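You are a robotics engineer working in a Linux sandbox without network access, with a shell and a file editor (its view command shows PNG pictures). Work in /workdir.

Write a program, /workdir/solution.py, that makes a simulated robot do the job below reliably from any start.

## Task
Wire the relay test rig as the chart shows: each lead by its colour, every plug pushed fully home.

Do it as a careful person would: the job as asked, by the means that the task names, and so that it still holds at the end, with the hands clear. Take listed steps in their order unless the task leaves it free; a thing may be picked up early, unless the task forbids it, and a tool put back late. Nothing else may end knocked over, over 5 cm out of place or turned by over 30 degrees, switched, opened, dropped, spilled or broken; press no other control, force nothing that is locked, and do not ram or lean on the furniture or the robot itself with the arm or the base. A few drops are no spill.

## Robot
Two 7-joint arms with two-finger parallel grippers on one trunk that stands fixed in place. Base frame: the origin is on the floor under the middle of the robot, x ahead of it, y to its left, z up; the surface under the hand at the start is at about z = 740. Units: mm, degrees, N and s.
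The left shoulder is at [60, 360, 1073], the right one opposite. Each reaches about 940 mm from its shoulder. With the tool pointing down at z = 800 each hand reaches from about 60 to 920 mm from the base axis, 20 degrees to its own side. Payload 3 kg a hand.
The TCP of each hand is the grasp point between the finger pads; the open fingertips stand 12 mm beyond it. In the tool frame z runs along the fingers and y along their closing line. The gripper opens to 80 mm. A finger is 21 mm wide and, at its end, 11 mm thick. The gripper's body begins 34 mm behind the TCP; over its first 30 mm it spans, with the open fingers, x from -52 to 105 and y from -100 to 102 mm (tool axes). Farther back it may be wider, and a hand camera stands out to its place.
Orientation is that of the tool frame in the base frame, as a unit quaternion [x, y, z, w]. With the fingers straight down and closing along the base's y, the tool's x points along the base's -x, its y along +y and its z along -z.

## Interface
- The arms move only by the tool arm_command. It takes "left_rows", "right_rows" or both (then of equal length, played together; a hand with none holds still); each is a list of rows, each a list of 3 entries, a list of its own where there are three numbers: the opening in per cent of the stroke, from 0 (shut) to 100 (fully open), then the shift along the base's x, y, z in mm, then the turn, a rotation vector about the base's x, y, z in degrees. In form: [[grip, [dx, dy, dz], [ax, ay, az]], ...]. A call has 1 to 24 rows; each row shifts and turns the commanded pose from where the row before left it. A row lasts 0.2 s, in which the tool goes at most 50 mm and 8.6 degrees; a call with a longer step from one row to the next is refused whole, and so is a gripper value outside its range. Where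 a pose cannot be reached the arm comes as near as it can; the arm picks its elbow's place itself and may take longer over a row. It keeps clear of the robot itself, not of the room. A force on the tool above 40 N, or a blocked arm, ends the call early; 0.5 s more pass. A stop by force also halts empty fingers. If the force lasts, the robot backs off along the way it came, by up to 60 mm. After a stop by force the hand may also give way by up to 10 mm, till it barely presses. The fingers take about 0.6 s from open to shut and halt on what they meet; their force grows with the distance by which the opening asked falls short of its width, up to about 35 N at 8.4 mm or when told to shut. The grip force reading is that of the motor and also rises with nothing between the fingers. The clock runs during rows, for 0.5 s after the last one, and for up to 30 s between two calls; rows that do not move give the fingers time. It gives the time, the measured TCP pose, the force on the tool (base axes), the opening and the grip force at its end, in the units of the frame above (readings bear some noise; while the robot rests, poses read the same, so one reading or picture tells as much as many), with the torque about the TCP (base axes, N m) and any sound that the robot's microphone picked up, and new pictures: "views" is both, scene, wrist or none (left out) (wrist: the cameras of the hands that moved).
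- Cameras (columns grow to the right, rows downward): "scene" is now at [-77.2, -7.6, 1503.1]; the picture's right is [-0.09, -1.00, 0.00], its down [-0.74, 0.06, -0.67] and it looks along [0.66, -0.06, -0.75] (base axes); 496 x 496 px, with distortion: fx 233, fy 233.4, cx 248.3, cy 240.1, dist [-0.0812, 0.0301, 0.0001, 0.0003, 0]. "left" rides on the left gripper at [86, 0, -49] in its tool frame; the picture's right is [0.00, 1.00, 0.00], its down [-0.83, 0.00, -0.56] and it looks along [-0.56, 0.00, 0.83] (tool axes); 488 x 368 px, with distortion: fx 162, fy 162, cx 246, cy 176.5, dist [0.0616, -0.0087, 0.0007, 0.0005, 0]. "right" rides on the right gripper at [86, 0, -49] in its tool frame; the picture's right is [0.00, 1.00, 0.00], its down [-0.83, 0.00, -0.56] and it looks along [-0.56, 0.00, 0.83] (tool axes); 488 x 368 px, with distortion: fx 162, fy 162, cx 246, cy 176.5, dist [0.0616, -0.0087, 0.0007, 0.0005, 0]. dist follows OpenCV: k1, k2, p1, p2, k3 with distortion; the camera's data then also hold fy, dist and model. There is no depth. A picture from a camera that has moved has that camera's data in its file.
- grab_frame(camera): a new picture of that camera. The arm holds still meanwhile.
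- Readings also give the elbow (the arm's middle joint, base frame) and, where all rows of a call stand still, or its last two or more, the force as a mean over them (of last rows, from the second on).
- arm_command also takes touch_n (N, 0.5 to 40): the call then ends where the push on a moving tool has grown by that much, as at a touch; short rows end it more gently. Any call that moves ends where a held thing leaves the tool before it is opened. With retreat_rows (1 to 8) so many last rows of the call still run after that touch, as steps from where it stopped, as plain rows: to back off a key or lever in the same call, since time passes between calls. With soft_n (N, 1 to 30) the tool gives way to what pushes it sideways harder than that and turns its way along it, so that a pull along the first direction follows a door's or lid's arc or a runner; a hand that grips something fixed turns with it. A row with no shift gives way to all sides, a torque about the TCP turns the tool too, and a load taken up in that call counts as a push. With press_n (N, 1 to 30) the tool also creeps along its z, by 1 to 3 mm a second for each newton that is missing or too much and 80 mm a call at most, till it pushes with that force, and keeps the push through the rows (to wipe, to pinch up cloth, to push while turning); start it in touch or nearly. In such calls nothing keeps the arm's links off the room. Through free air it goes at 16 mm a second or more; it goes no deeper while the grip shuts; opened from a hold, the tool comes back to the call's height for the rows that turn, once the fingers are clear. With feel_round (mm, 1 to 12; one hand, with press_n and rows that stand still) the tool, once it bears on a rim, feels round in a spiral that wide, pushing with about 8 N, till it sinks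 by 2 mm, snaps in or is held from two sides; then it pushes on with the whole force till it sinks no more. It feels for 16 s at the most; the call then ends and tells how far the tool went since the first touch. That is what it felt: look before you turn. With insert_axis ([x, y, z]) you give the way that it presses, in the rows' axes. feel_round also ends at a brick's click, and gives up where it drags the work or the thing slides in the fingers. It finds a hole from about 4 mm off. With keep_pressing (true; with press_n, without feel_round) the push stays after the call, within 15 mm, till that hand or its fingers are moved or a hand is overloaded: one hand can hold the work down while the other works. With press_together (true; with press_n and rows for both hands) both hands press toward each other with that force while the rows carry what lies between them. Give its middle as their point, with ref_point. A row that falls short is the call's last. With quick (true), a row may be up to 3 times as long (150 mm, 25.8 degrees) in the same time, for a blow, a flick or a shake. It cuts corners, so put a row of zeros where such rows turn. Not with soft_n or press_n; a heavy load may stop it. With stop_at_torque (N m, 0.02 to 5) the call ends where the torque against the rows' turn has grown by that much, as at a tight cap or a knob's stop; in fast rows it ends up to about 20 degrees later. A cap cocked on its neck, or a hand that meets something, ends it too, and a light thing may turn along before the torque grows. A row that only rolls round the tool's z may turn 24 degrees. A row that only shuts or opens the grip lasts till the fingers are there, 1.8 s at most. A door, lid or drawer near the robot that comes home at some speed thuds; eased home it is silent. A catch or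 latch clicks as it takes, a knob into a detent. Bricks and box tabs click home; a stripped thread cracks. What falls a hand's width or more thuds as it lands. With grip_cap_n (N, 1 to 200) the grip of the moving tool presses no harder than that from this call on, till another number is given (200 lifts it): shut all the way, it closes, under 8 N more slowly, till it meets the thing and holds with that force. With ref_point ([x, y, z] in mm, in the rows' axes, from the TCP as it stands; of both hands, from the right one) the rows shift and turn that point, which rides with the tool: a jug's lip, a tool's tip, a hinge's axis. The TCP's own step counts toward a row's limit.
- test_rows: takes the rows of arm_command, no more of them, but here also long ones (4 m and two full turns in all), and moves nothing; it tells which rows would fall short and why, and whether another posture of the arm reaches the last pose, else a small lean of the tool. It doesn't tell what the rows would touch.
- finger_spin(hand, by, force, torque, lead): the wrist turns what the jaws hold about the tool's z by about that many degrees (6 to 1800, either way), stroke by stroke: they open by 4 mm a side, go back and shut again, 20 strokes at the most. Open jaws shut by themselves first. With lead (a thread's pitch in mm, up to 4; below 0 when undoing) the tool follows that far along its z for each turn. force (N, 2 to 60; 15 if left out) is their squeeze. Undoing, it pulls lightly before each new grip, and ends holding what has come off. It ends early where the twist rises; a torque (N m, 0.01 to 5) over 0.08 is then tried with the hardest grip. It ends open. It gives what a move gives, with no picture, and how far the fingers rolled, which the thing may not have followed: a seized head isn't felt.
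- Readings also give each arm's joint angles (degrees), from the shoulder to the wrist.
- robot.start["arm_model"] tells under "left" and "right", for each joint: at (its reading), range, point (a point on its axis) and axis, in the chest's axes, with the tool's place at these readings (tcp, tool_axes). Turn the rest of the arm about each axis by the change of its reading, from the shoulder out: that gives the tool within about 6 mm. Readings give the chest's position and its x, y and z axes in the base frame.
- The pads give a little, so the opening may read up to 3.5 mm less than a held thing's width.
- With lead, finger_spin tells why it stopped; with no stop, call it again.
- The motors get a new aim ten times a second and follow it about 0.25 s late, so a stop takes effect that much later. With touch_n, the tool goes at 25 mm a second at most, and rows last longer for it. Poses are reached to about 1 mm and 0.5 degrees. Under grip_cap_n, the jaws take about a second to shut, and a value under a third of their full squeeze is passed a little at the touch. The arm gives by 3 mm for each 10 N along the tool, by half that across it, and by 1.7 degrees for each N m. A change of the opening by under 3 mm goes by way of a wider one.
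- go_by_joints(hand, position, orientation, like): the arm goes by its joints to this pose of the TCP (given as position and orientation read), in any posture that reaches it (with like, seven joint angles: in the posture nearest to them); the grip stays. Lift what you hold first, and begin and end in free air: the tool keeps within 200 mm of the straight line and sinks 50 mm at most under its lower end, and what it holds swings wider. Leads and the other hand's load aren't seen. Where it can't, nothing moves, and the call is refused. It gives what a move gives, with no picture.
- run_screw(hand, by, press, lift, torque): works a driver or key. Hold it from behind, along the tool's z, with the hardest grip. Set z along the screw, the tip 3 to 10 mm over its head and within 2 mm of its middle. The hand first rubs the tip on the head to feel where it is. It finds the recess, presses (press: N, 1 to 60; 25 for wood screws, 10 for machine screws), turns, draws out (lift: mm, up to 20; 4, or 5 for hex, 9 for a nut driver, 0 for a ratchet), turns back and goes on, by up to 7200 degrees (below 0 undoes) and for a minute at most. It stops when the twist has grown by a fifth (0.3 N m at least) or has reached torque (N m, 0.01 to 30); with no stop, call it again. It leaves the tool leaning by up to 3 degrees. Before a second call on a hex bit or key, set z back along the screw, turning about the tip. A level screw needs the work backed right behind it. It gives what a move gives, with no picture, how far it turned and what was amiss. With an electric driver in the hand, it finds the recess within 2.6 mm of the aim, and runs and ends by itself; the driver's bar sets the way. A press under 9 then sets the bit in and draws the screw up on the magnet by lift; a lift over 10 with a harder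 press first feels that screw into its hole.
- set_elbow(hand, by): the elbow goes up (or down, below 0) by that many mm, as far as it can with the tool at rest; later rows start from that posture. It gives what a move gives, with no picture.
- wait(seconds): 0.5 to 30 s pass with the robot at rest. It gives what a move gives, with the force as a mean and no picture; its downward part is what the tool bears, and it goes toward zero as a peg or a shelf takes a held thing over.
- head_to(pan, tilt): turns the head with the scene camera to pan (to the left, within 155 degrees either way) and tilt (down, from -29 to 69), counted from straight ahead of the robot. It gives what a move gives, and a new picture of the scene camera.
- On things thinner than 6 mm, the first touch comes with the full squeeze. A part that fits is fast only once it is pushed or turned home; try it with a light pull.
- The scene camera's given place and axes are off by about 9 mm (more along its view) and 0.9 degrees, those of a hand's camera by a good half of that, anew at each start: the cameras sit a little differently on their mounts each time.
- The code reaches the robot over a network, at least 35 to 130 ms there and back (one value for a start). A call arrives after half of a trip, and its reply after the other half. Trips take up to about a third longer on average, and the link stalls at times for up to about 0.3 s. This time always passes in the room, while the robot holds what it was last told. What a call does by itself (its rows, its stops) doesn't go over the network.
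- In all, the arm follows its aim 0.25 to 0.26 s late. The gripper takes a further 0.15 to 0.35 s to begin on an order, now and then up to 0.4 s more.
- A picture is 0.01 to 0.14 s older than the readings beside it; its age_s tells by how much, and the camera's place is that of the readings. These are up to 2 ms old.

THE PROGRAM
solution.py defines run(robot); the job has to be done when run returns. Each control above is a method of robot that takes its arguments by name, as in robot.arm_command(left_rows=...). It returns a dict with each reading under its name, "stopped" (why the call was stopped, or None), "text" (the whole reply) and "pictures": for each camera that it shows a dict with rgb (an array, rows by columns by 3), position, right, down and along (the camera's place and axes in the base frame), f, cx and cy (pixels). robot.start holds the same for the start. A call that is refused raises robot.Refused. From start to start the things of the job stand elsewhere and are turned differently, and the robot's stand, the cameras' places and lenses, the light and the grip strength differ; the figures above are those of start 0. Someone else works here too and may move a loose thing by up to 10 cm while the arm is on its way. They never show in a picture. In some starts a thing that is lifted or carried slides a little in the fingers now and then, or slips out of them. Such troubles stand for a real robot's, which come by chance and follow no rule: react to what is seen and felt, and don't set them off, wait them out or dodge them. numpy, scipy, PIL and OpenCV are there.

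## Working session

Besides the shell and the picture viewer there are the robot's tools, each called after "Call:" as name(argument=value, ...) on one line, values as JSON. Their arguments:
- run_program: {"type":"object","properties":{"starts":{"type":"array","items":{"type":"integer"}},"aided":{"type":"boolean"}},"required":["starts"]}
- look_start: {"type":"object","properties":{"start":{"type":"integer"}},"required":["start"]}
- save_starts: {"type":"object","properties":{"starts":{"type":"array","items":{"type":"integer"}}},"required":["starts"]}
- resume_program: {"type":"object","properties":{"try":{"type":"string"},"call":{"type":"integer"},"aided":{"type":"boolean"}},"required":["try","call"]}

Start 0 reads:
time: 0.0
left_position: [572.0, 306.3, 1072.9]
left_orientation: [0.0, 1.0, 0.0, 0.0]
left_force: [-0.4, 0.7, -0.1]
left_torque: [-0.02, 0.01, 0.0]
left_grip_width: 79.9
left_finger_force: 0.0
left_joint angles: [2.7, -5.6, 3.2, 124.8, 0.4, 60.8, 5.8]
left_elbow: [109.8, 351.9, 1392.1]
right_position: [508.9, -202.8, 1127.4]
right_orientation: [-0.001, 1.0, 0.0, 0.0]
right_force: [0.7, 0.2, 0.2]
right_torque: [0.01, -0.01, -0.01]
right_grip_width: 80.0
right_finger_force: 0.0
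right_joint angles: [10.4, -14.8, 8.1, 126.3, 2.2, 68.3, 17.4]
right_elbow: [54.3, -346.1, 1399.1]
chest position: [0.1, 0.1, 1073.0]
chest axes: [[1.0, 0.0004, 0.0], [-0.0004, 1.0, 0.0], [0.0, 0.0, 1.0]]
head pan, tilt: [-5.0, 48.2]
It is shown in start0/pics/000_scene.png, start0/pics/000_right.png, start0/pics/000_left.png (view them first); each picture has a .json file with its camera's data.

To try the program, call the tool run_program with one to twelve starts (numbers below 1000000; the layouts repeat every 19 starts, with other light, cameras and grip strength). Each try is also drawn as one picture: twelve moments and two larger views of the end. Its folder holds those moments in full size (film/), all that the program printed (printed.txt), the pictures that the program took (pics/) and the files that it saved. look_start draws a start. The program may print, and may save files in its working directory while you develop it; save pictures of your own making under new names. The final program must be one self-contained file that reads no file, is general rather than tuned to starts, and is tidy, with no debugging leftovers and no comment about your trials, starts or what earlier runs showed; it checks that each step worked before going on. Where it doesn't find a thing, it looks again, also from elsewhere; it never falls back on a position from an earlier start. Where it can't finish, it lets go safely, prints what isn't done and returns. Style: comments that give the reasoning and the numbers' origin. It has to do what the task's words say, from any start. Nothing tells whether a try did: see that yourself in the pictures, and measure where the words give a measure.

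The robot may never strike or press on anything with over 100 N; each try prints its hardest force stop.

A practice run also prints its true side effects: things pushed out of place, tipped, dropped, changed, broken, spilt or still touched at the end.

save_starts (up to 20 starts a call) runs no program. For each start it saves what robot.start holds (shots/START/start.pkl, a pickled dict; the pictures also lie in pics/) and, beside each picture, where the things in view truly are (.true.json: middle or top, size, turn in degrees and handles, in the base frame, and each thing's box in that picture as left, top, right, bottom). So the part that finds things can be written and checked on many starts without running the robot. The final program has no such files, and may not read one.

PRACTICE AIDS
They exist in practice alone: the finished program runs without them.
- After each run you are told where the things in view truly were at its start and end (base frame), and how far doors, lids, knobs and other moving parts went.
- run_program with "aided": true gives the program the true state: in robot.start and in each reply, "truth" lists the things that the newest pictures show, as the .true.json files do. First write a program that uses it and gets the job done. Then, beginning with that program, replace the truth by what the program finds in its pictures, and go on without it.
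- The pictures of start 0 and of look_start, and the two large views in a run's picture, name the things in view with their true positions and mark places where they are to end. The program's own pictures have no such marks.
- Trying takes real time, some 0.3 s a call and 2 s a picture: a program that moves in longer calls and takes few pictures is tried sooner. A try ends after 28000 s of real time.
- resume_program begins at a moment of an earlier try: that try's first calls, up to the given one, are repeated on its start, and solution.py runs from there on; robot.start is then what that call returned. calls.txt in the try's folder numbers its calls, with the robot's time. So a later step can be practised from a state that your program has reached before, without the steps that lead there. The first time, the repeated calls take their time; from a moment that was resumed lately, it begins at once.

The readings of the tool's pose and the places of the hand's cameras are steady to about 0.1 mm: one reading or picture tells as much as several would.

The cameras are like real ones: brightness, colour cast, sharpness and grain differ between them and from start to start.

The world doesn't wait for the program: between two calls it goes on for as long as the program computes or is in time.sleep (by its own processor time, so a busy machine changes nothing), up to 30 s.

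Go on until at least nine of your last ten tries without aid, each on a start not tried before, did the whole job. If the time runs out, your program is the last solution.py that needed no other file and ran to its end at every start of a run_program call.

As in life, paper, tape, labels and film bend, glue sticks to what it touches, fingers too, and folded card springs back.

```bash
cd /workdir; ls -laR . | head -50; cat start0/pics/*.json; nproc; free -g; python3 -c "import numpy, scipy, cv2, PIL; print(numpy.__version__, scipy.__version__, cv2.__version__, PIL.__version__)"
```

```text
.:
total 16
drwxr-xr-x  4 agent agent 4096 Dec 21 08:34 .
drwxr-xr-x 22 root  root  4096 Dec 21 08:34 ..
drwxr-xr-x  2 agent agent 4096 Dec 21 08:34 pics
drwxr-xr-x  3 agent agent 4096 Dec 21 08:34 start0

./pics:
total 8
drwxr-xr-x 2 agent agent 4096 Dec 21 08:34 .
drwxr-xr-x 4 agent agent 4096 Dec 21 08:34 ..

./start0:
total 12
drwxr-xr-x 3 agent agent 4096 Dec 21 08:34 .
drwxr-xr-x 4 agent agent 4096 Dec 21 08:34 ..
drwxr-xr-x 2 agent agent 4096 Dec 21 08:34 pics

./start0/pics:
total 828
drwxr-xr-x 2 agent agent   4096 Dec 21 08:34 .
drwxr-xr-x 3 agent agent   4096 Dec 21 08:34 ..
-rw-r--r-- 1 agent agent    270 Jan  1  1970 000_left.json
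-rw-r--r-- 1 agent agent 246020 Jan  1  1970 000_left.png
-rw-r--r-- 1 agent agent    273 Jan  1  1970 000_right.json
-rw-r--r-- 1 agent agent 244390 Jan  1  1970 000_right.png
-rw-r--r-- 1 agent agent    274 Jan  1  1970 000_scene.json
-rw-r--r-- 1 agent agent 330771 Jan  1  1970 000_scene.png
{"position": [486.3, 306.0, 1122.6], "right": [-0.0013, 1.0, 0.0001], "down": [0.8267, 0.001, 0.5626], "along": [0.5626, 0.0008, -0.8267], "f": 162.0, "cx": 246.0, "cy": 176.5, "fy": 162.0, "dist": [0.0616, -0.0087, 0.0007, 0.0005, 0], "model": "radial", "age_s": 0.111}{"position": [422.8, -203.1, 1177.1], "right": [-0.0013, 1.0, -0.0001], "down": [0.8268, 0.0011, 0.5625], "along": [0.5625, 0.0007, -0.8268], "f": 162.0, "cx": 246.0, "cy": 176.5, "fy": 162.0, "dist": [0.0616, -0.0087, 0.0007, 0.0005, 0], "model": "radial", "age_s": 0.125}{"position": [-77.2, -7.6, 1503.1], "right": [-0.0868, -0.9962, 0.0], "down": [-0.7425, 0.0647, -0.6667], "along": [0.6642, -0.0578, -0.7453], "f": 233.0, "cx": 248.3, "cy": 240.1, "fy": 233.4, "dist": [-0.0812, 0.0301, 0.0001, 0.0003, 0], "model": "radial", "age_s": 0.119}2
               total        used        free      shared  buff/cache   available
Mem:               3           0           3           0           0           3
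Swap:              0           0           0
2.3.5 1.16.1 4.12.0 12.3.0
```

View /workdir/start0/pics/000_scene.png

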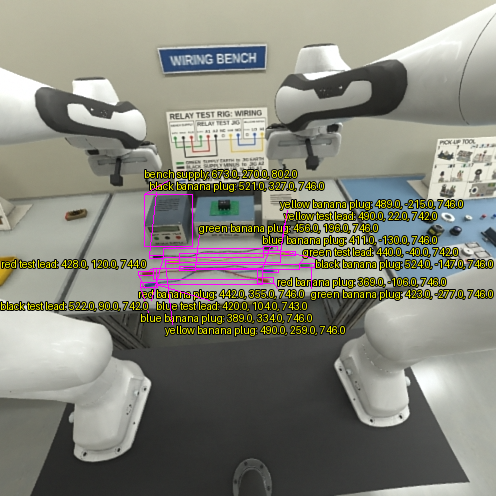

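View /workdir/start0/pics/000_right.png

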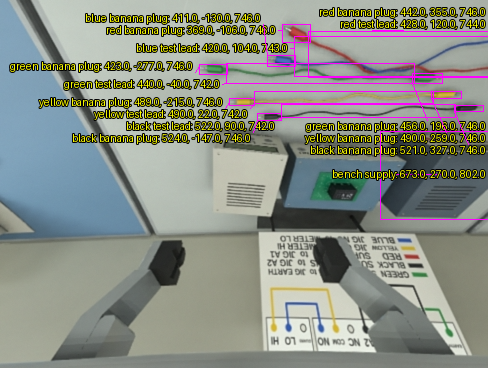

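View /workdir/start0/pics/000_left.png

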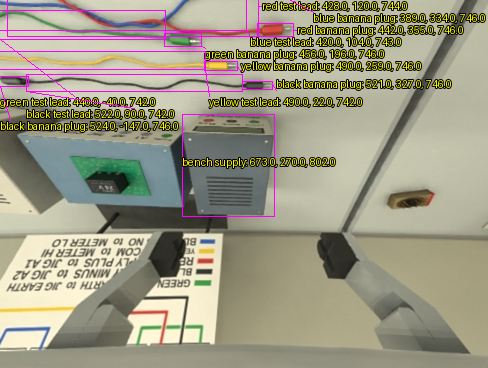

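Call:
save_starts(starts=[0,1,2,3,4,5,6,7,8,9,10,11,12,13,14,15,16,17,18])

```text
shots/0: start.pkl, pics/000_scene.true.json, pics/000_right.true.json, pics/000_left.true.json
shots/1: start.pkl, pics/000_scene.true.json, pics/000_right.true.json, pics/000_left.true.json
shots/2: start.pkl, pics/000_scene.true.json, pics/000_right.true.json, pics/000_left.true.json
shots/3: start.pkl, pics/000_scene.true.json, pics/000_right.true.json, pics/000_left.true.json
shots/4: start.pkl, pics/000_scene.true.json, pics/000_right.true.json, pics/000_left.true.json
shots/5: start.pkl, pics/000_scene.true.json, pics/000_right.true.json, pics/000_left.true.json
shots/6: start.pkl, pics/000_scene.true.json, pics/000_right.true.json, pics/000_left.true.json
shots/7: start.pkl, pics/000_scene.true.json, pics/000_right.true.json, pics/000_left.true.json
shots/8: start.pkl, pics/000_scene.true.json, pics/000_right.true.json, pics/000_left.true.json
shots/9: start.pkl, pics/000_scene.true.json, pics/000_right.true.json, pics/000_left.true.json
shots/10: start.pkl, pics/000_scene.true.json, pics/000_right.true.json, pics/000_left.true.json
shots/11: start.pkl, pics/000_scene.true.json, pics/000_right.true.json, pics/000_left.true.json
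shots/12: start.pkl, pics/000_scene.true.json, pics/000_right.true.json, pics/000_left.true.json
shots/13: start.pkl, pics/000_scene.true.json, pics/000_right.true.json, pics/000_left.true.json
shots/14: start.pkl, pics/000_scene.true.json, pics/000_right.true.json, pics/000_left.true.json
shots/15: start.pkl, pics/000_scene.true.json, pics/000_right.true.json, pics/000_left.true.json
shots/16: start.pkl, pics/000_scene.true.json, pics/000_right.true.json, pics/000_left.true.json
shots/17: start.pkl, pics/000_scene.true.json, pics/000_right.true.json, pics/000_left.true.json
shots/18: start.pkl, pics/000_scene.true.json, pics/000_right.true.json, pics/000_left.true.json
```

Call:
look_start(start=1)

```text
time: 0.0
left_position: [526.1, 168.8, 1135.4]
left_orientation: [0.0, 1.0, 0.0, 0.0]
left_force: [-0.2, -0.4, 0.1]
left_torque: [0.02, -0.05, 0.01]
left_grip_width: 80.2
left_finger_force: 0.0
left_joint angles: [17.0, -9.9, 5.0, 120.2, 0.9, 69.7, 21.6]
left_elbow: [82.9, 344.0, 1396.3]
right_position: [535.2, -300.8, 1085.0]
right_orientation: [0.0, 1.0, 0.0, 0.0]
right_force: [-0.5, -0.1, -0.2]
right_torque: [0.0, 0.0, 0.03]
right_grip_width: 80.1
right_finger_force: 0.1
right_joint angles: [2.4, -12.4, 4.4, 130.3, 1.1, 62.1, 6.3]
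right_elbow: [70.6, -352.5, 1399.1]
chest position: [-0.1, 0.0, 1073.0]
chest axes: [[1.0, 0.0, 0.0], [0.0, 1.0, 0.0], [0.0, 0.0, 1.0]]
head pan, tilt: [-2.4, 47.3]
pictures: runs/002_start1/pics/000_scene.png, runs/002_start1/pics/000_right.png, runs/002_start1/pics/000_left.png
```

```bash
cd /workdir; ls -R shots/0 runs; cat shots/0/pics/000_scene.true.json; echo; cat shots/0/pics/000_right.true.json; echo; python3 -c "
import pickle
s=pickle.load(open('shots/0/start.pkl','rb'))
for k,v in s.items():
    if k=='pictures':
        for c,p in v.items(): print(c,{a:(b if a!='rgb' else b.shape) for a,b in p.items()})
    else: print(k,repr(v))
"
```

```text
runs:
002_start1

runs/002_start1:
pics

runs/002_start1/pics:
000_left.json
000_left.png
000_right.json
000_right.png
000_scene.json
000_scene.png

shots/0:
pics
start.pkl

shots/0/pics:
000_left.json
000_left.png
000_left.true.json
000_right.json
000_right.png
000_right.true.json
000_scene.json
000_scene.png
000_scene.true.json
{"time_s": 0.0, "things": [{"name": "red test lead", "centre": [428.0, 120.0, 744.0], "corners": [[380.0, -76.0, 746.0], [380.0, -76.0, 746.0], [443.0, 323.0, 746.0], [443.0, 323.0, 746.0]], "top_z": 747.0, "box": [153, 268, 257, 279]}, {"name": "red banana plug", "centre": [442.0, 355.0, 746.0], "size": [12.0, 14.0, 52.0], "yaw": -1.0, "tilt": 90, "foot_top_z": [740.0, 752.0], "box": [138, 271, 153, 275]}, {"name": "red banana plug", "centre": [369.0, -106.0, 746.0], "size": [12.0, 14.0, 52.0], "yaw": -29.0, "tilt": 90, "foot_top_z": [740.0, 752.0], "box": [257, 277, 273, 283]}, {"name": "blue test lead", "centre": [420.0, 104.0, 743.0], "corners": [[394.0, 303.0, 746.0], [416.0, -99.0, 746.0], [416.0, -99.0, 746.0], [394.0, 303.0, 746.0]], "top_z": 746.0, "box": [156, 268, 262, 284]}, {"name":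 "blue banana plug", "centre": [389.0, 334.0, 746.0], "size": [12.0, 14.0, 52.0], "yaw": 8.0, "tilt": 90, "foot_top_z": [740.0, 752.0], "box": [140, 282, 157, 287]}, {"name": "blue banana plug", "centre": [411.0, -130.0, 746.0], "size": [12.0, 14.0, 52.0], "yaw": 175.0, "tilt": 90, "foot_top_z": [740.0, 752.0], "box": [262, 269, 278, 272]}, {"name": "green test lead", "centre": [440.0, -40.0, 742.0], "corners": [[426.0, -245.0, 746.0], [426.0, -245.0, 746.0], [454.0, 164.0, 746.0], [454.0, 164.0, 746.0]], "top_z": 746.0, "box": [195, 264, 299, 269]}, {"name": "green banana plug", "centre": [456.0, 196.0, 746.0], "size": [12.0, 14.0, 52.0], "yaw": -159.0, "tilt": 90, "foot_top_z": [740.0, 752.0], "box": [179, 266, 195, 270]}, {"name": "green banana plug", "centre": [423.0, -277.0, 746.0], "size": [12.0, 14.0, 52.0], "yaw": 144.0, "tilt": 90, "foot_top_z": [740.0, 752.0], "box": [299, 263, 314, 267]}, {"name": "yellow test lead", "centre": [490.0, 22.0, 742.0], "corners": [[490.0, 227.0, 746.0], [489.0, -183.0, 746.0], [489.0, -183.0, 746.0], [490.0, 227.0, 746.0]], "top_z": 746.0, "box": [179, 253, 280, 262]}, {"name": "yellow banana plug", "centre": [490.0, 259.0, 746.0], "size": [12.0, 14.0, 52.0], "yaw": -153.0, "tilt": 90, "foot_top_z": [740.0, 752.0], "box": [165, 260, 179, 263]}, {"name": "yellow banana plug", "centre": [489.0, -215.0, 746.0], "size": [12.0, 14.0, 52.0], "yaw": 130.0, "tilt": 90, "foot_top_z": [740.0, 752.0], "box": [280, 251, 295, 255]}, {"name": "black test lead", "centre": [522.0, 90.0, 742.0], "corners": [[522.0, 295.0, 746.0], [524.0, -115.0, 746.0], [524.0, -115.0, 746.0], [522.0, 295.0, 746.0]], "top_z": 746.0, "box": [163, 248, 263, 257]}, {"name": "black banana plug", "centre": [521.0, 327.0, 746.0], "size": [12.0, 14.0, 52.0], "yaw": -20.0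, "tilt": 90, "foot_top_z": [740.0, 752.0], "box": [149, 255, 163, 258]}, {"name": "black banana plug", "centre": [524.0, -147.0, 746.0], "size": [12.0, 14.0, 52.0], "yaw": 13.0, "tilt": 90, "foot_top_z": [740.0, 752.0], "box": [263, 246, 277, 250]}, {"name": "bench supply", "centre": [673.0, 270.0, 802.0], "size": [150.0, 190.0, 125.0], "yaw": -92.0, "tilt": 0, "foot_top_z": [740.0, 865.0], "box": [144, 194, 192, 246]}]}
{"time_s": 0.0, "things": [{"name": "red test lead", "centre": [428.0, 120.0, 744.0], "corners": [[380.0, -76.0, 746.0], [380.0, -76.0, 746.0], [443.0, 323.0, 746.0], [443.0, 323.0, 746.0]], "top_z": 747.0, "box": [308, 31, 498, 77]}, {"name": "red banana plug", "centre": [442.0, 355.0, 746.0], "size": [12.0, 14.0, 52.0], "yaw": -1.0, "tilt": 90, "foot_top_z": [740.0, 752.0], "box": [496, 63, 507, 71]}, {"name": "red banana plug", "centre": [369.0, -106.0, 746.0], "size": [12.0, 14.0, 52.0], "yaw": -29.0, "tilt": 90, "foot_top_z": [740.0, 752.0], "box": [282, 24, 310, 42]}, {"name": "blue test lead", "centre": [420.0, 104.0, 743.0], "corners": [[394.0, 303.0, 746.0], [416.0, -99.0, 746.0], [416.0, -99.0, 746.0], [394.0, 303.0, 746.0]], "top_z": 746.0, "box": [294, 36, 508, 76]}, {"name": "blue banana plug", "centre": [389.0, 334.0, 746.0], "size": [12.0, 14.0, 52.0], "yaw": 8.0, "tilt": 90, "foot_top_z": [740.0, 752.0]}, {"name": "blue banana plug", "centre": [411.0, -130.0, 746.0], "size": [12.0, 14.0, 52.0], "yaw": 175.0, "tilt": 90, "foot_top_z": [740.0, 752.0], "box": [267, 55, 295, 66]}, {"name": "green test lead", "centre": [440.0, -40.0, 742.0], "corners": [[426.0, -245.0, 746.0], [426.0, -245.0, 746.0], [454.0, 164.0, 746.0], [454.0, 164.0, 746.0]], "top_z": 746.0, "box": [226, 63, 414, 83]}, {"name": "green banana plug", "centre": [456.0, 196.0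, 746.0], "size": [12.0, 14.0, 52.0], "yaw": -159.0, "tilt": 90, "foot_top_z": [740.0, 752.0], "box": [412, 73, 442, 83]}, {"name": "green banana plug", "centre": [423.0, -277.0, 746.0], "size": [12.0, 14.0, 52.0], "yaw": 144.0, "tilt": 90, "foot_top_z": [740.0, 752.0], "box": [199, 64, 227, 74]}, {"name": "yellow test lead", "centre": [490.0, 22.0, 742.0], "corners": [[490.0, 227.0, 746.0], [489.0, -183.0, 746.0], [489.0, -183.0, 746.0], [490.0, 227.0, 746.0]], "top_z": 746.0, "box": [254, 91, 433, 103]}, {"name": "yellow banana plug", "centre": [490.0, 259.0, 746.0], "size": [12.0, 14.0, 52.0], "yaw": -153.0, "tilt": 90, "foot_top_z": [740.0, 752.0], "box": [431, 91, 461, 98]}, {"name": "yellow banana plug", "centre": [489.0, -215.0, 746.0], "size": [12.0, 14.0, 52.0], "yaw": 130.0, "tilt": 90, "foot_top_z": [740.0, 752.0], "box": [229, 98, 254, 105]}, {"name": "black test lead", "centre": [522.0, 90.0, 742.0], "corners": [[522.0, 295.0, 746.0], [524.0, -115.0, 746.0], [524.0, -115.0, 746.0], [522.0, 295.0, 746.0]], "top_z": 746.0, "box": [281, 104, 455, 117]}, {"name": "black banana plug", "centre": [521.0, 327.0, 746.0], "size": [12.0, 14.0, 52.0], "yaw": -20.0, "tilt": 90, "foot_top_z": [740.0, 752.0], "box": [454, 105, 483, 111]}, {"name": "black banana plug", "centre": [524.0, -147.0, 746.0], "size": [12.0, 14.0, 52.0], "yaw": 13.0, "tilt": 90, "foot_top_z": [740.0, 752.0], "box": [257, 113, 281, 120]}, {"name": "bench supply", "centre": [673.0, 270.0, 802.0], "size": [150.0, 190.0, 125.0], "yaw": -92.0, "tilt": 0, "foot_top_z": [740.0, 865.0], "box": [380, 131, 506, 219]}]}
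stopped None
text 'time: 0.0\nleft_position: [572.0, 306.3, 1072.9]\nleft_orientation: [0.0, 1.0, 0.0, 0.0]\nleft_force: [-0.4, 0.7, -0.1]\nleft_torque: [-0.02, 0.01, 0.0]\nleft_grip_width: 79.9\nleft_finger_force: 0.0\nleft_joint angles: [2.7, -5.6, 3.2, 124.8, 0.4, 60.8, 5.8]\nleft_elbow: [109.8, 351.9, 1392.1]\nright_position: [508.9, -202.8, 1127.4]\nright_orientation: [-0.001, 1.0, 0.0, 0.0]\nright_force: [0.7, 0.2, 0.2]\nright_torque: [0.01, -0.01, -0.01]\nright_grip_width: 80.0\nright_finger_force: 0.0\nright_joint angles: [10.4, -14.8, 8.1, 126.3, 2.2, 68.3, 17.4]\nright_elbow: [54.3, -346.1, 1399.1]\nchest position: [0.1, 0.1, 1073.0]\nchest axes: [[1.0, 0.0004, 0.0], [-0.0004, 1.0, 0.0], [0.0, 0.0, 1.0]]\nhead pan, tilt: [-5.0, 48.2]'
time 0.0
left_position [572.0, 306.3, 1072.9]
left_orientation [0.0, 1.0, 0.0, 0.0]
left_force [-0.4, 0.7, -0.1]
left_torque [-0.02, 0.01, 0.0]
left_grip_width 79.9
left_finger_force 0.0
left_joint angles [2.7, -5.6, 3.2, 124.8, 0.4, 60.8, 5.8]
left_elbow [109.8, 351.9, 1392.1]
right_position [508.9, -202.8, 1127.4]
right_orientation [-0.001, 1.0, 0.0, 0.0]
right_force [0.7, 0.2, 0.2]
right_torque [0.01, -0.01, -0.01]
right_grip_width 80.0
right_finger_force 0.0
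right_joint angles [10.4, -14.8, 8.1, 126.3, 2.2, 68.3, 17.4]
right_elbow [54.3, -346.1, 1399.1]
chest position [0.1, 0.1, 1073.0]
chest axes [[1.0, 0.0004, 0.0], [-0.0004, 1.0, 0.0], [0.0, 0.0, 1.0]]
head pan, tilt [-5.0, 48.2]
scene {'position': array([ -77.2,   -7.6, 1503.1]), 'right': array([-0.0868, -0.9962,  0.    ]), 'down': array([-0.7425,  0.0647, -0.6667]), 'along': array([ 0.6642, -0.0578, -0.7453]), 'f': 233.0, 'cx': 248.3, 'cy': 240.1, 'fy': 233.4, 'dist': array([-0.0812,  0.0301,  0.0001,  0.0003,  0.    ]), 'model': 'radial', 'age_s': 0.119, 'rgb': (496, 496, 3)}
right {'position': array([ 422.8, -203.1, 1177.1]), 'right': array([-1.3e-03,  1.0e+00, -1.0e-04]), 'down': array([0.8268, 0.0011, 0.5625]), 'along': array([ 5.625e-01,  7.000e-04, -8.268e-01]), 'f': 162.0, 'cx': 246.0, 'cy': 176.5, 'fy': 162.0, 'dist': array([ 0.0616, -0.0087,  0.0007,  0.0005,  0.    ]), 'model': 'radial', 'age_s': 0.125, 'rgb': (368, 488, 3)}
left {'position': array([ 486.3,  306. , 1122.6]), 'right': array([-1.3e-03,  1.0e+00,  1.0e-04]), 'down': array([0.8267, 0.001 , 0.5626]), 'along': array([ 5.626e-01,  8.000e-04, -8.267e-01]), 'f': 162.0, 'cx': 246.0, 'cy': 176.5, 'fy': 162.0, 'dist': array([ 0.0616, -0.0087,  0.0007,  0.0005,  0.    ]), 'model': 'radial', 'age_s': 0.111, 'rgb': (368, 488, 3)}
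arm_model {'left': {'at': [2.71, -5.56, 3.21, 124.8, 0.36, 60.75, 5.76], 'range': [[-164.0, 164.0], [-99.0, 99.0], [-164.0, 164.0], [6.0, 174.0], [-164.0, 164.0], [-33.0, 179.0], [-209.0, 119.0]], 'point': [[60.0, 360.0, 0.0], [60.0, 360.0, 0.0], [29.4, 361.4, 314.5], [111.1, 353.0, 322.5], [484.5, 314.9, 206.8], [484.5, 314.9, 206.8], [572.1, 306.2, 99.8]], 'axis': [[0.0, 0.0, -1.0], [0.0473, 0.9989, 0.0], [0.0967, -0.0046, -0.9953], [0.1029, 0.9947, 0.0054], [-0.8681, 0.0872, 0.4886], [0.0999, 0.995, 0.0], [0.0, 0.0, 1.0]], 'slides': [False, False, False, False, False, False, False], 'tcp': [572.1, 306.2, -0.2], 'tool_axes': [[-1.0, -0.0004, 0.0], [-0.0004, 1.0, 0.0], [0.0, 0.0, -1.0]]}, 'right': {'at': [10.41, -14.76, 8.14, 126.29, 2.23, 68.34, 17.44], 'range': [[-164.0, 164.0], [-99.0, 99.0], [-164.0, 164.0], [6.0, 174.0], [-164.0, 164.0], [-33.0, 179.0], [-209.0, 119.0]], 'point': [[60.0, -360.0, 0.0], [60.0, -360.0, 0.0], [-19.2, -374.5, 305.6], [56.4, -348.8, 326.4], [424.9, -229.5, 261.3], [424.9, -229.5, 261.3], [508.8, -203.1, 154.3]], 'axis': [[0.0, 0.0, 1.0], [-0.1807, 0.9835, 0.0], [-0.2505, -0.046, 0.967], [-0.3136, 0.9489, -0.0361], [0.8866, 0.2789, -0.3691], [-0.3001, 0.9539, 0.0001], [0.0, 0.0001, -1.0]], 'slides': [False, False, False, False, False, False, False], 'tcp': [508.8, -203.1, 54.3], 'tool_axes': [[-1.0, -0.0005, 0.0], [-0.0005, 1.0, 0.0001], [0.0, 0.0001, -1.0]]}}
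```

```bash
cd /workdir; mkdir -p tmp; python3 -c "
from PIL import Image
for s in [0,1]:
    a=Image.open(f'shots/{s}/pics/000_scene.png').crop((110,80,350,320)).resize((1200,1200),Image.LANCZOS)
    a.save(f'tmp/s{s}.png')
a=Image.open(f'shots/0/pics/000_right.png').rotate(180).resize((488*3,368*3),Image.LANCZOS); a.save('tmp/r0.png')
"
```

```text
(no output)
```

View /workdir/tmp/s0.png

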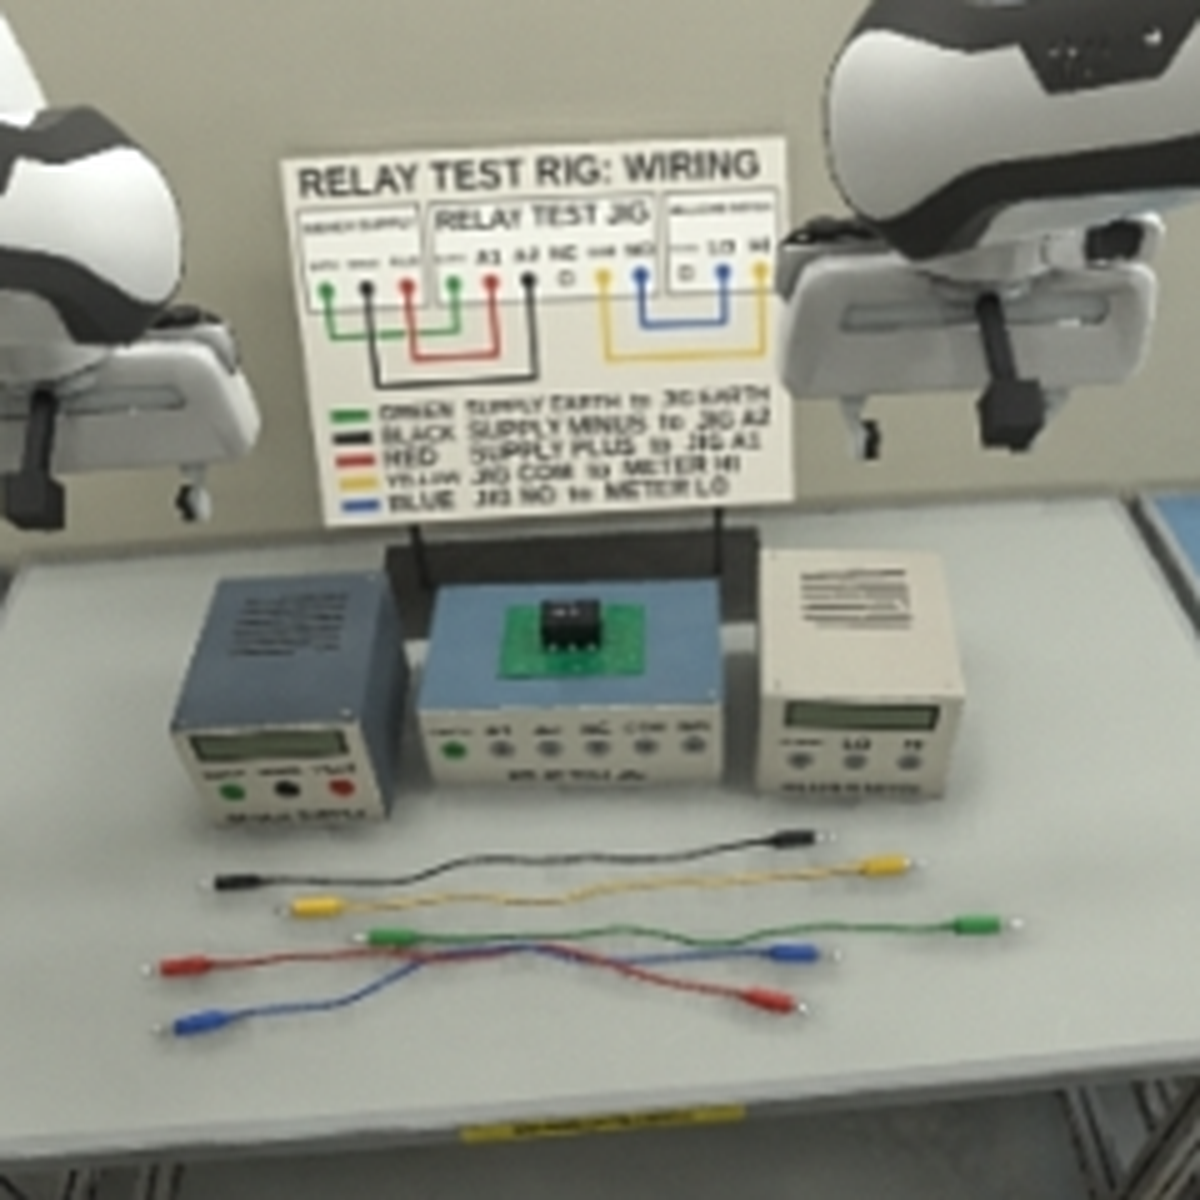

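View /workdir/tmp/s1.png

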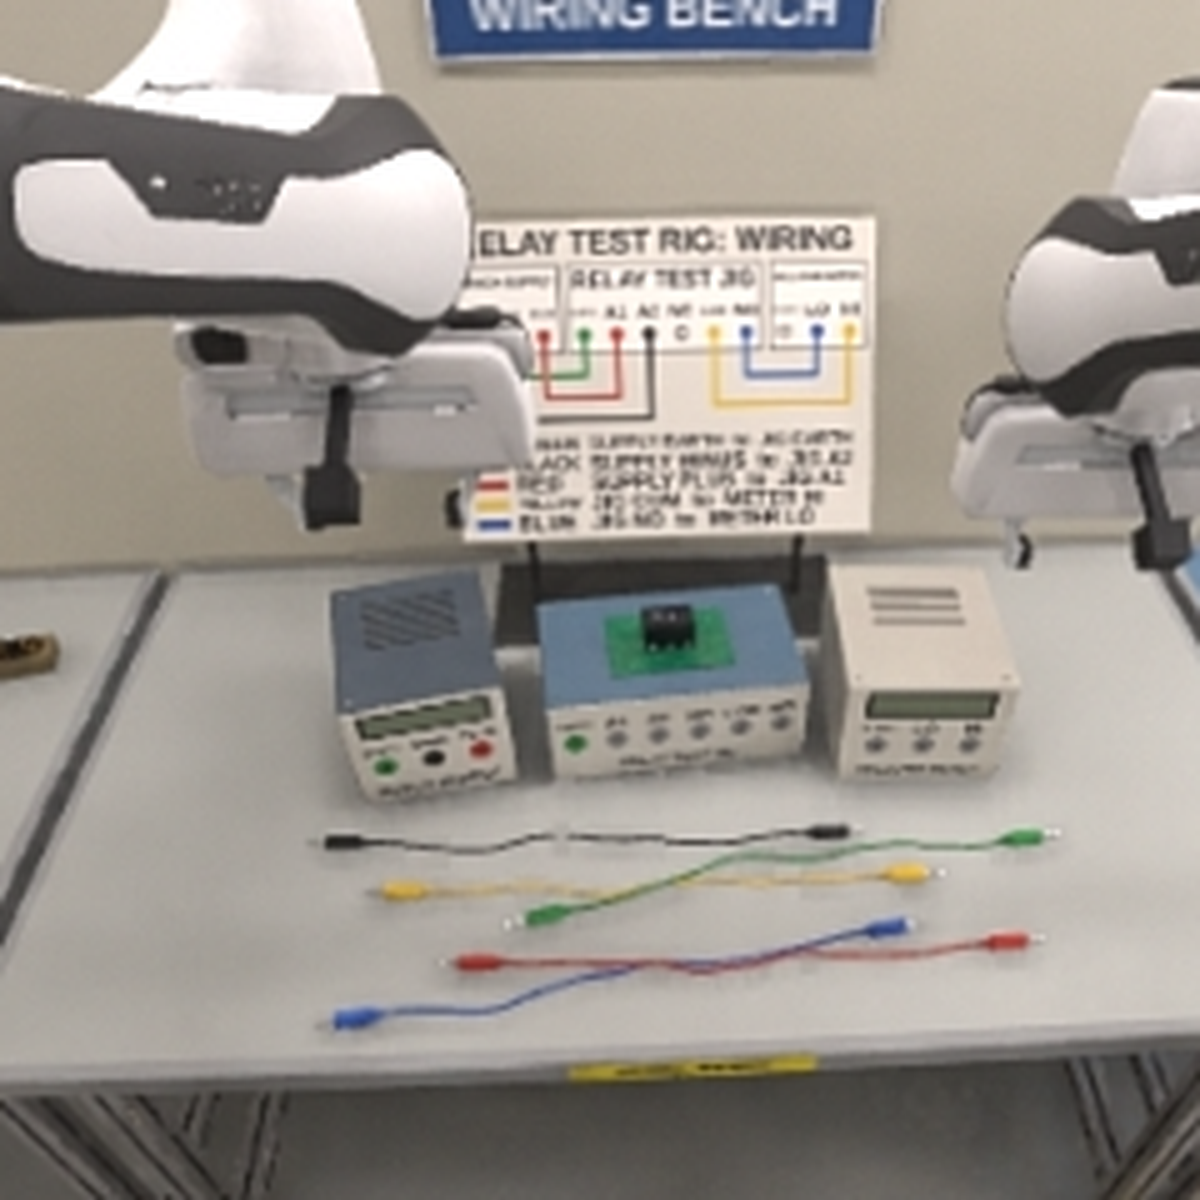

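View /workdir/tmp/r0.png

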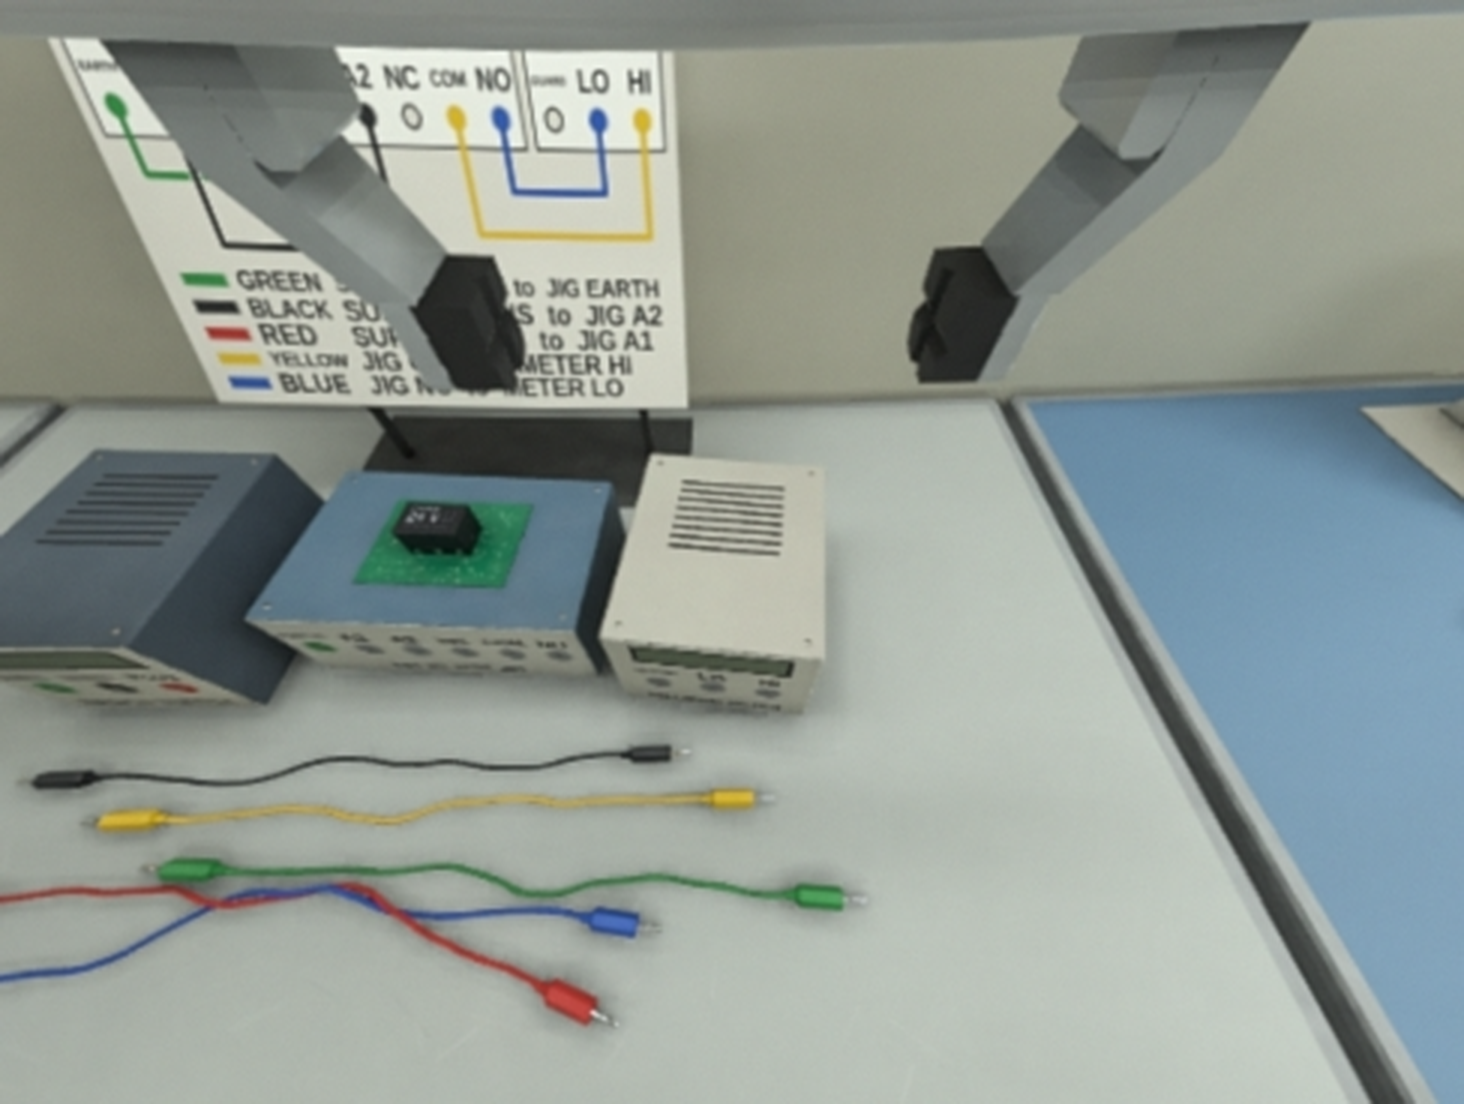

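```bash
cd /workdir; python3 -c "
from PIL import Image, ImageDraw
for k,ss in enumerate([range(2,8),range(8,14),range(14,19)]):
    M=Image.new('RGB',(1800,1200))
    for i,s in enumerate(ss):
        a=Image.open(f'shots/{s}/pics/000_scene.png').crop((120,90,360,330)).resize((600,600),Image.LANCZOS)
        ImageDraw.Draw(a).text((5,5),str(s),fill='red')
        M.paste(a,((i%3)*600,(i//3)*600))
    M.save(f'tmp/m{k}.png')
"
python3 - <<'E'
import json
for s in range(19):
    T={}
    for c in ['scene','left','right']:
        for t in json.load(open(f'/workdir/shots/{s}/pics/000_{c}.true.json'))['things']:
            T[(t['name'],tuple(t['centre']))]=t
    print(s,[ (k[0],t['centre'],t.get('yaw'),t.get('size')) for k,t in T.items() if 'plug' not in k[0] and 'lead' not in k[0]])
    print('    ',[ (k[0].split()[0],[int(x) for x in t['centre']]) for k,t in T.items() if 'plug' in k[0]])
E
```

```text
0 [('bench supply', [673.0, 270.0, 802.0], -92.0, [150.0, 190.0, 125.0])]
     [('red', [442, 355, 746]), ('red', [369, -106, 746]), ('blue', [389, 334, 746]), ('blue', [411, -130, 746]), ('green', [456, 196, 746]), ('green', [423, -277, 746]), ('yellow', [490, 259, 746]), ('yellow', [489, -215, 746]), ('black', [521, 327, 746]), ('black', [524, -147, 746])]
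1 [('milliohm meter', [734.0, -259.0, 802.0], -92.0, [160.0, 190.0, 125.0])]
     [('red', [443, 167, 746]), ('red', [443, -307, 746]), ('blue', [391, 263, 746]), ('blue', [463, -205, 746]), ('green', [488, 111, 746]), ('green', [558, -352, 746]), ('yellow', [522, 241, 746]), ('yellow', [521, -232, 746]), ('black', [582, 305, 746]), ('black', [574, -169, 746])]
2 [('milliohm meter', [774.0, -203.0, 802.0], -86.0, [160.0, 190.0, 125.0])]
     [('red', [509, 157, 746]), ('red', [610, -306, 746]), ('blue', [475, 319, 746]), ('blue', [430, -153, 746]), ('green', [542, 296, 746]), ('green', [474, -173, 746]), ('yellow', [557, 164, 746]), ('yellow', [569, -299, 746]), ('black', [597, 325, 746]), ('black', [599, -148, 746])]
3 [('milliohm meter', [825.0, -259.0, 802.0], -91.0, [160.0, 190.0, 125.0])]
     [('red', [490, 179, 746]), ('red', [519, -294, 746]), ('blue', [551, 284, 746]), ('blue', [553, -190, 746]), ('green', [604, 107, 746]), ('green', [671, -344, 746]), ('yellow', [675, 349, 746]), ('yellow', [672, -124, 747]), ('black', [676, 145, 746]), ('black', [628, -328, 746])]
4 [('milliohm meter', [665.0, -200.0, 802.0], -85.0, [160.0, 190.0, 125.0])]
     [('red', [370, 228, 746]), ('red', [399, -245, 746]), ('blue', [500, 371, 746]), ('blue', [381, -85, 746]), ('green', [417, 181, 746]), ('green', [503, -282, 746]), ('yellow', [450, 287, 746]), ('yellow', [444, -186, 746]), ('black', [550, 330, 746]), ('black', [518, -143, 746])]
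5 [('milliohm meter', [671.0, -230.0, 802.0], -99.0, [160.0, 190.0, 125.0])]
     [('red', [323, 293, 746]), ('red', [351, -180, 746]), ('blue', [392, 158, 746]), ('blue', [491, -304, 746]), ('green', [444, 211, 746]), ('green', [415, -261, 746]), ('yellow', [534, 329, 746]), ('yellow', [496, -138, 746]), ('black', [516, 240, 746]), ('black', [517, -230, 746])]
6 [('milliohm meter', [719.0, -284.0, 802.0], -95.0, [160.0, 190.0, 125.0])]
     [('red', [403, 79, 746]), ('red', [444, -393, 746]), ('blue', [430, 241, 746]), ('blue', [448, -232, 746]), ('green', [471, 212, 746]), ('green', [481, -262, 746]), ('yellow', [524, 257, 746]), ('yellow', [529, -216, 746]), ('black', [565, 334, 746]), ('black', [577, -139, 746])]
7 [('bench supply', [688.0, 115.0, 802.0], -80.0, [150.0, 190.0, 125.0])]
     [('red', [347, 150, 746]), ('red', [344, -324, 746]), ('blue', [432, 182, 746]), ('blue', [383, -289, 746]), ('green', [477, 14, 749]), ('green', [469, -456, 746]), ('yellow', [458, 89, 746]), ('yellow', [561, -371, 746]), ('black', [472, 179, 746]), ('black', [515, -293, 746])]
8 [('bench supply', [630.0, 115.0, 802.0], -93.0, [150.0, 190.0, 125.0])]
     [('red', [282, 126, 746]), ('red', [316, -347, 746]), ('blue', [326, 86, 746]), ('blue', [350, -388, 746]), ('green', [381, 6, 746]), ('green', [392, -468, 746]), ('yellow', [460, 211, 746]), ('yellow', [414, -261, 746]), ('black', [492, 7, 746]), ('black', [489, -467, 746])]
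9 [('bench supply', [614.0, 204.0, 802.0], -87.0, [150.0, 190.0, 125.0])]
     [('red', [289, 170, 746]), ('red', [278, -304, 746]), ('blue', [356, 168, 746]), ('blue', [319, -304, 746]), ('green', [447, 133, 746]), ('green', [436, -341, 746]), ('yellow', [382, 307, 746]), ('yellow', [425, -165, 746]), ('black', [461, 260, 746]), ('black', [474, -214, 746])]
10 [('milliohm meter', [665.0, -166.0, 802.0], -96.0, [160.0, 190.0, 125.0])]
     [('red', [323, 362, 746]), ('red', [328, -112, 746]), ('blue', [379, 251, 746]), ('blue', [400, -223, 746]), ('green', [430, 169, 746]), ('green', [549, -286, 746]), ('yellow', [562, 219, 746]), ('yellow', [486, -248, 746]), ('black', [559, 358, 746]), ('black', [527, -113, 746])]
11 [('milliohm meter', [639.0, -260.0, 802.0], -97.0, [160.0, 190.0, 125.0])]
     [('red', [293, 234, 746]), ('red', [277, -240, 746]), ('blue', [328, 229, 746]), ('blue', [327, -245, 746]), ('green', [375, 134, 746]), ('green', [333, -338, 746]), ('yellow', [380, 271, 746]), ('yellow', [448, -198, 746]), ('black', [455, 157, 746]), ('black', [479, -317, 746])]
12 [('bench supply', [668.0, 265.0, 802.0], -85.0, [150.0, 190.0, 125.0])]
     [('red', [339, 300, 746]), ('red', [363, -173, 746]), ('blue', [385, 305, 746]), ('blue', [395, -169, 746]), ('green', [425, 230, 746]), ('green', [446, -244, 746]), ('yellow', [482, 337, 746]), ('yellow', [538, -129, 746]), ('black', [519, 224, 746]), ('black', [538, -250, 746])]
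13 [('bench supply', [810.0, 212.0, 802.0], -85.0, [150.0, 190.0, 125.0])]
     [('red', [484, 251, 746]), ('red', [508, -223, 746]), ('blue', [639, 355, 746]), ('blue', [541, -109, 746]), ('green', [610, 159, 746]), ('green', [580, -314, 746]), ('yellow', [616, 237, 746]), ('yellow', [627, -237, 746]), ('black', [668, 265, 746]), ('black', [702, -207, 746])]
14 [('milliohm meter', [890.0, -221.0, 802.0], -90.0, [160.0, 190.0, 125.0])]
     [('red', [539, 159, 747]), ('red', [578, -306, 746]), ('blue', [588, 390, 746]), ('blue', [646, -65, 747]), ('green', [628, 229, 746]), ('green', [609, -245, 746]), ('yellow', [673, 227, 746]), ('yellow', [647, -246, 746]), ('black', [723, 306, 746]), ('black', [737, -167, 746])]
15 [('milliohm meter', [684.0, -226.0, 802.0], -104.0, [160.0, 190.0, 125.0])]
     [('red', [362, 187, 746]), ('red', [393, -286, 746]), ('blue', [442, 352, 746]), ('blue', [399, -113, 746]), ('green', [379, 190, 746]), ('green', [449, -277, 746]), ('yellow', [453, 264, 746]), ('yellow', [493, -208, 746]), ('black', [508, 204, 746]), ('black', [527, -270, 746])]
16 [('milliohm meter', [625.0, -266.0, 802.0], -95.0, [160.0, 190.0, 125.0])]
     [('red', [296, 119, 746]), ('red', [274, -355, 746]), ('blue', [321, 272, 746]), ('blue', [336, -202, 746]), ('green', [392, 142, 746]), ('green', [411, -331, 746]), ('yellow', [428, 268, 746]), ('yellow', [440, -205, 746]), ('black', [474, 145, 746]), ('black', [453, -328, 746])]
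17 [('bench supply', [654.0, 100.0, 802.0], -90.0, [150.0, 190.0, 125.0])]
     [('red', [293, 4, 746]), ('red', [362, -465, 746]), ('blue', [338, 230, 746]), ('blue', [369, -240, 746]), ('green', [495, 196, 746]), ('green', [398, -265, 746]), ('yellow', [374, 183, 746]), ('yellow', [465, -274, 746]), ('black', [408, 102, 746]), ('black', [511, -359, 746])]
18 [('bench supply', [673.0, 256.0, 802.0], -93.0, [150.0, 190.0, 125.0])]
     [('red', [364, 281, 746]), ('red', [367, -193, 746]), ('blue', [470, 405, 746]), ('blue', [464, -69, 746]), ('green', [459, 182, 746]), ('green', [374, -284, 746]), ('yellow', [550, 391, 746]), ('yellow', [459, -71, 759]), ('black', [486, 286, 746]), ('black', [519, -187, 746])]
```

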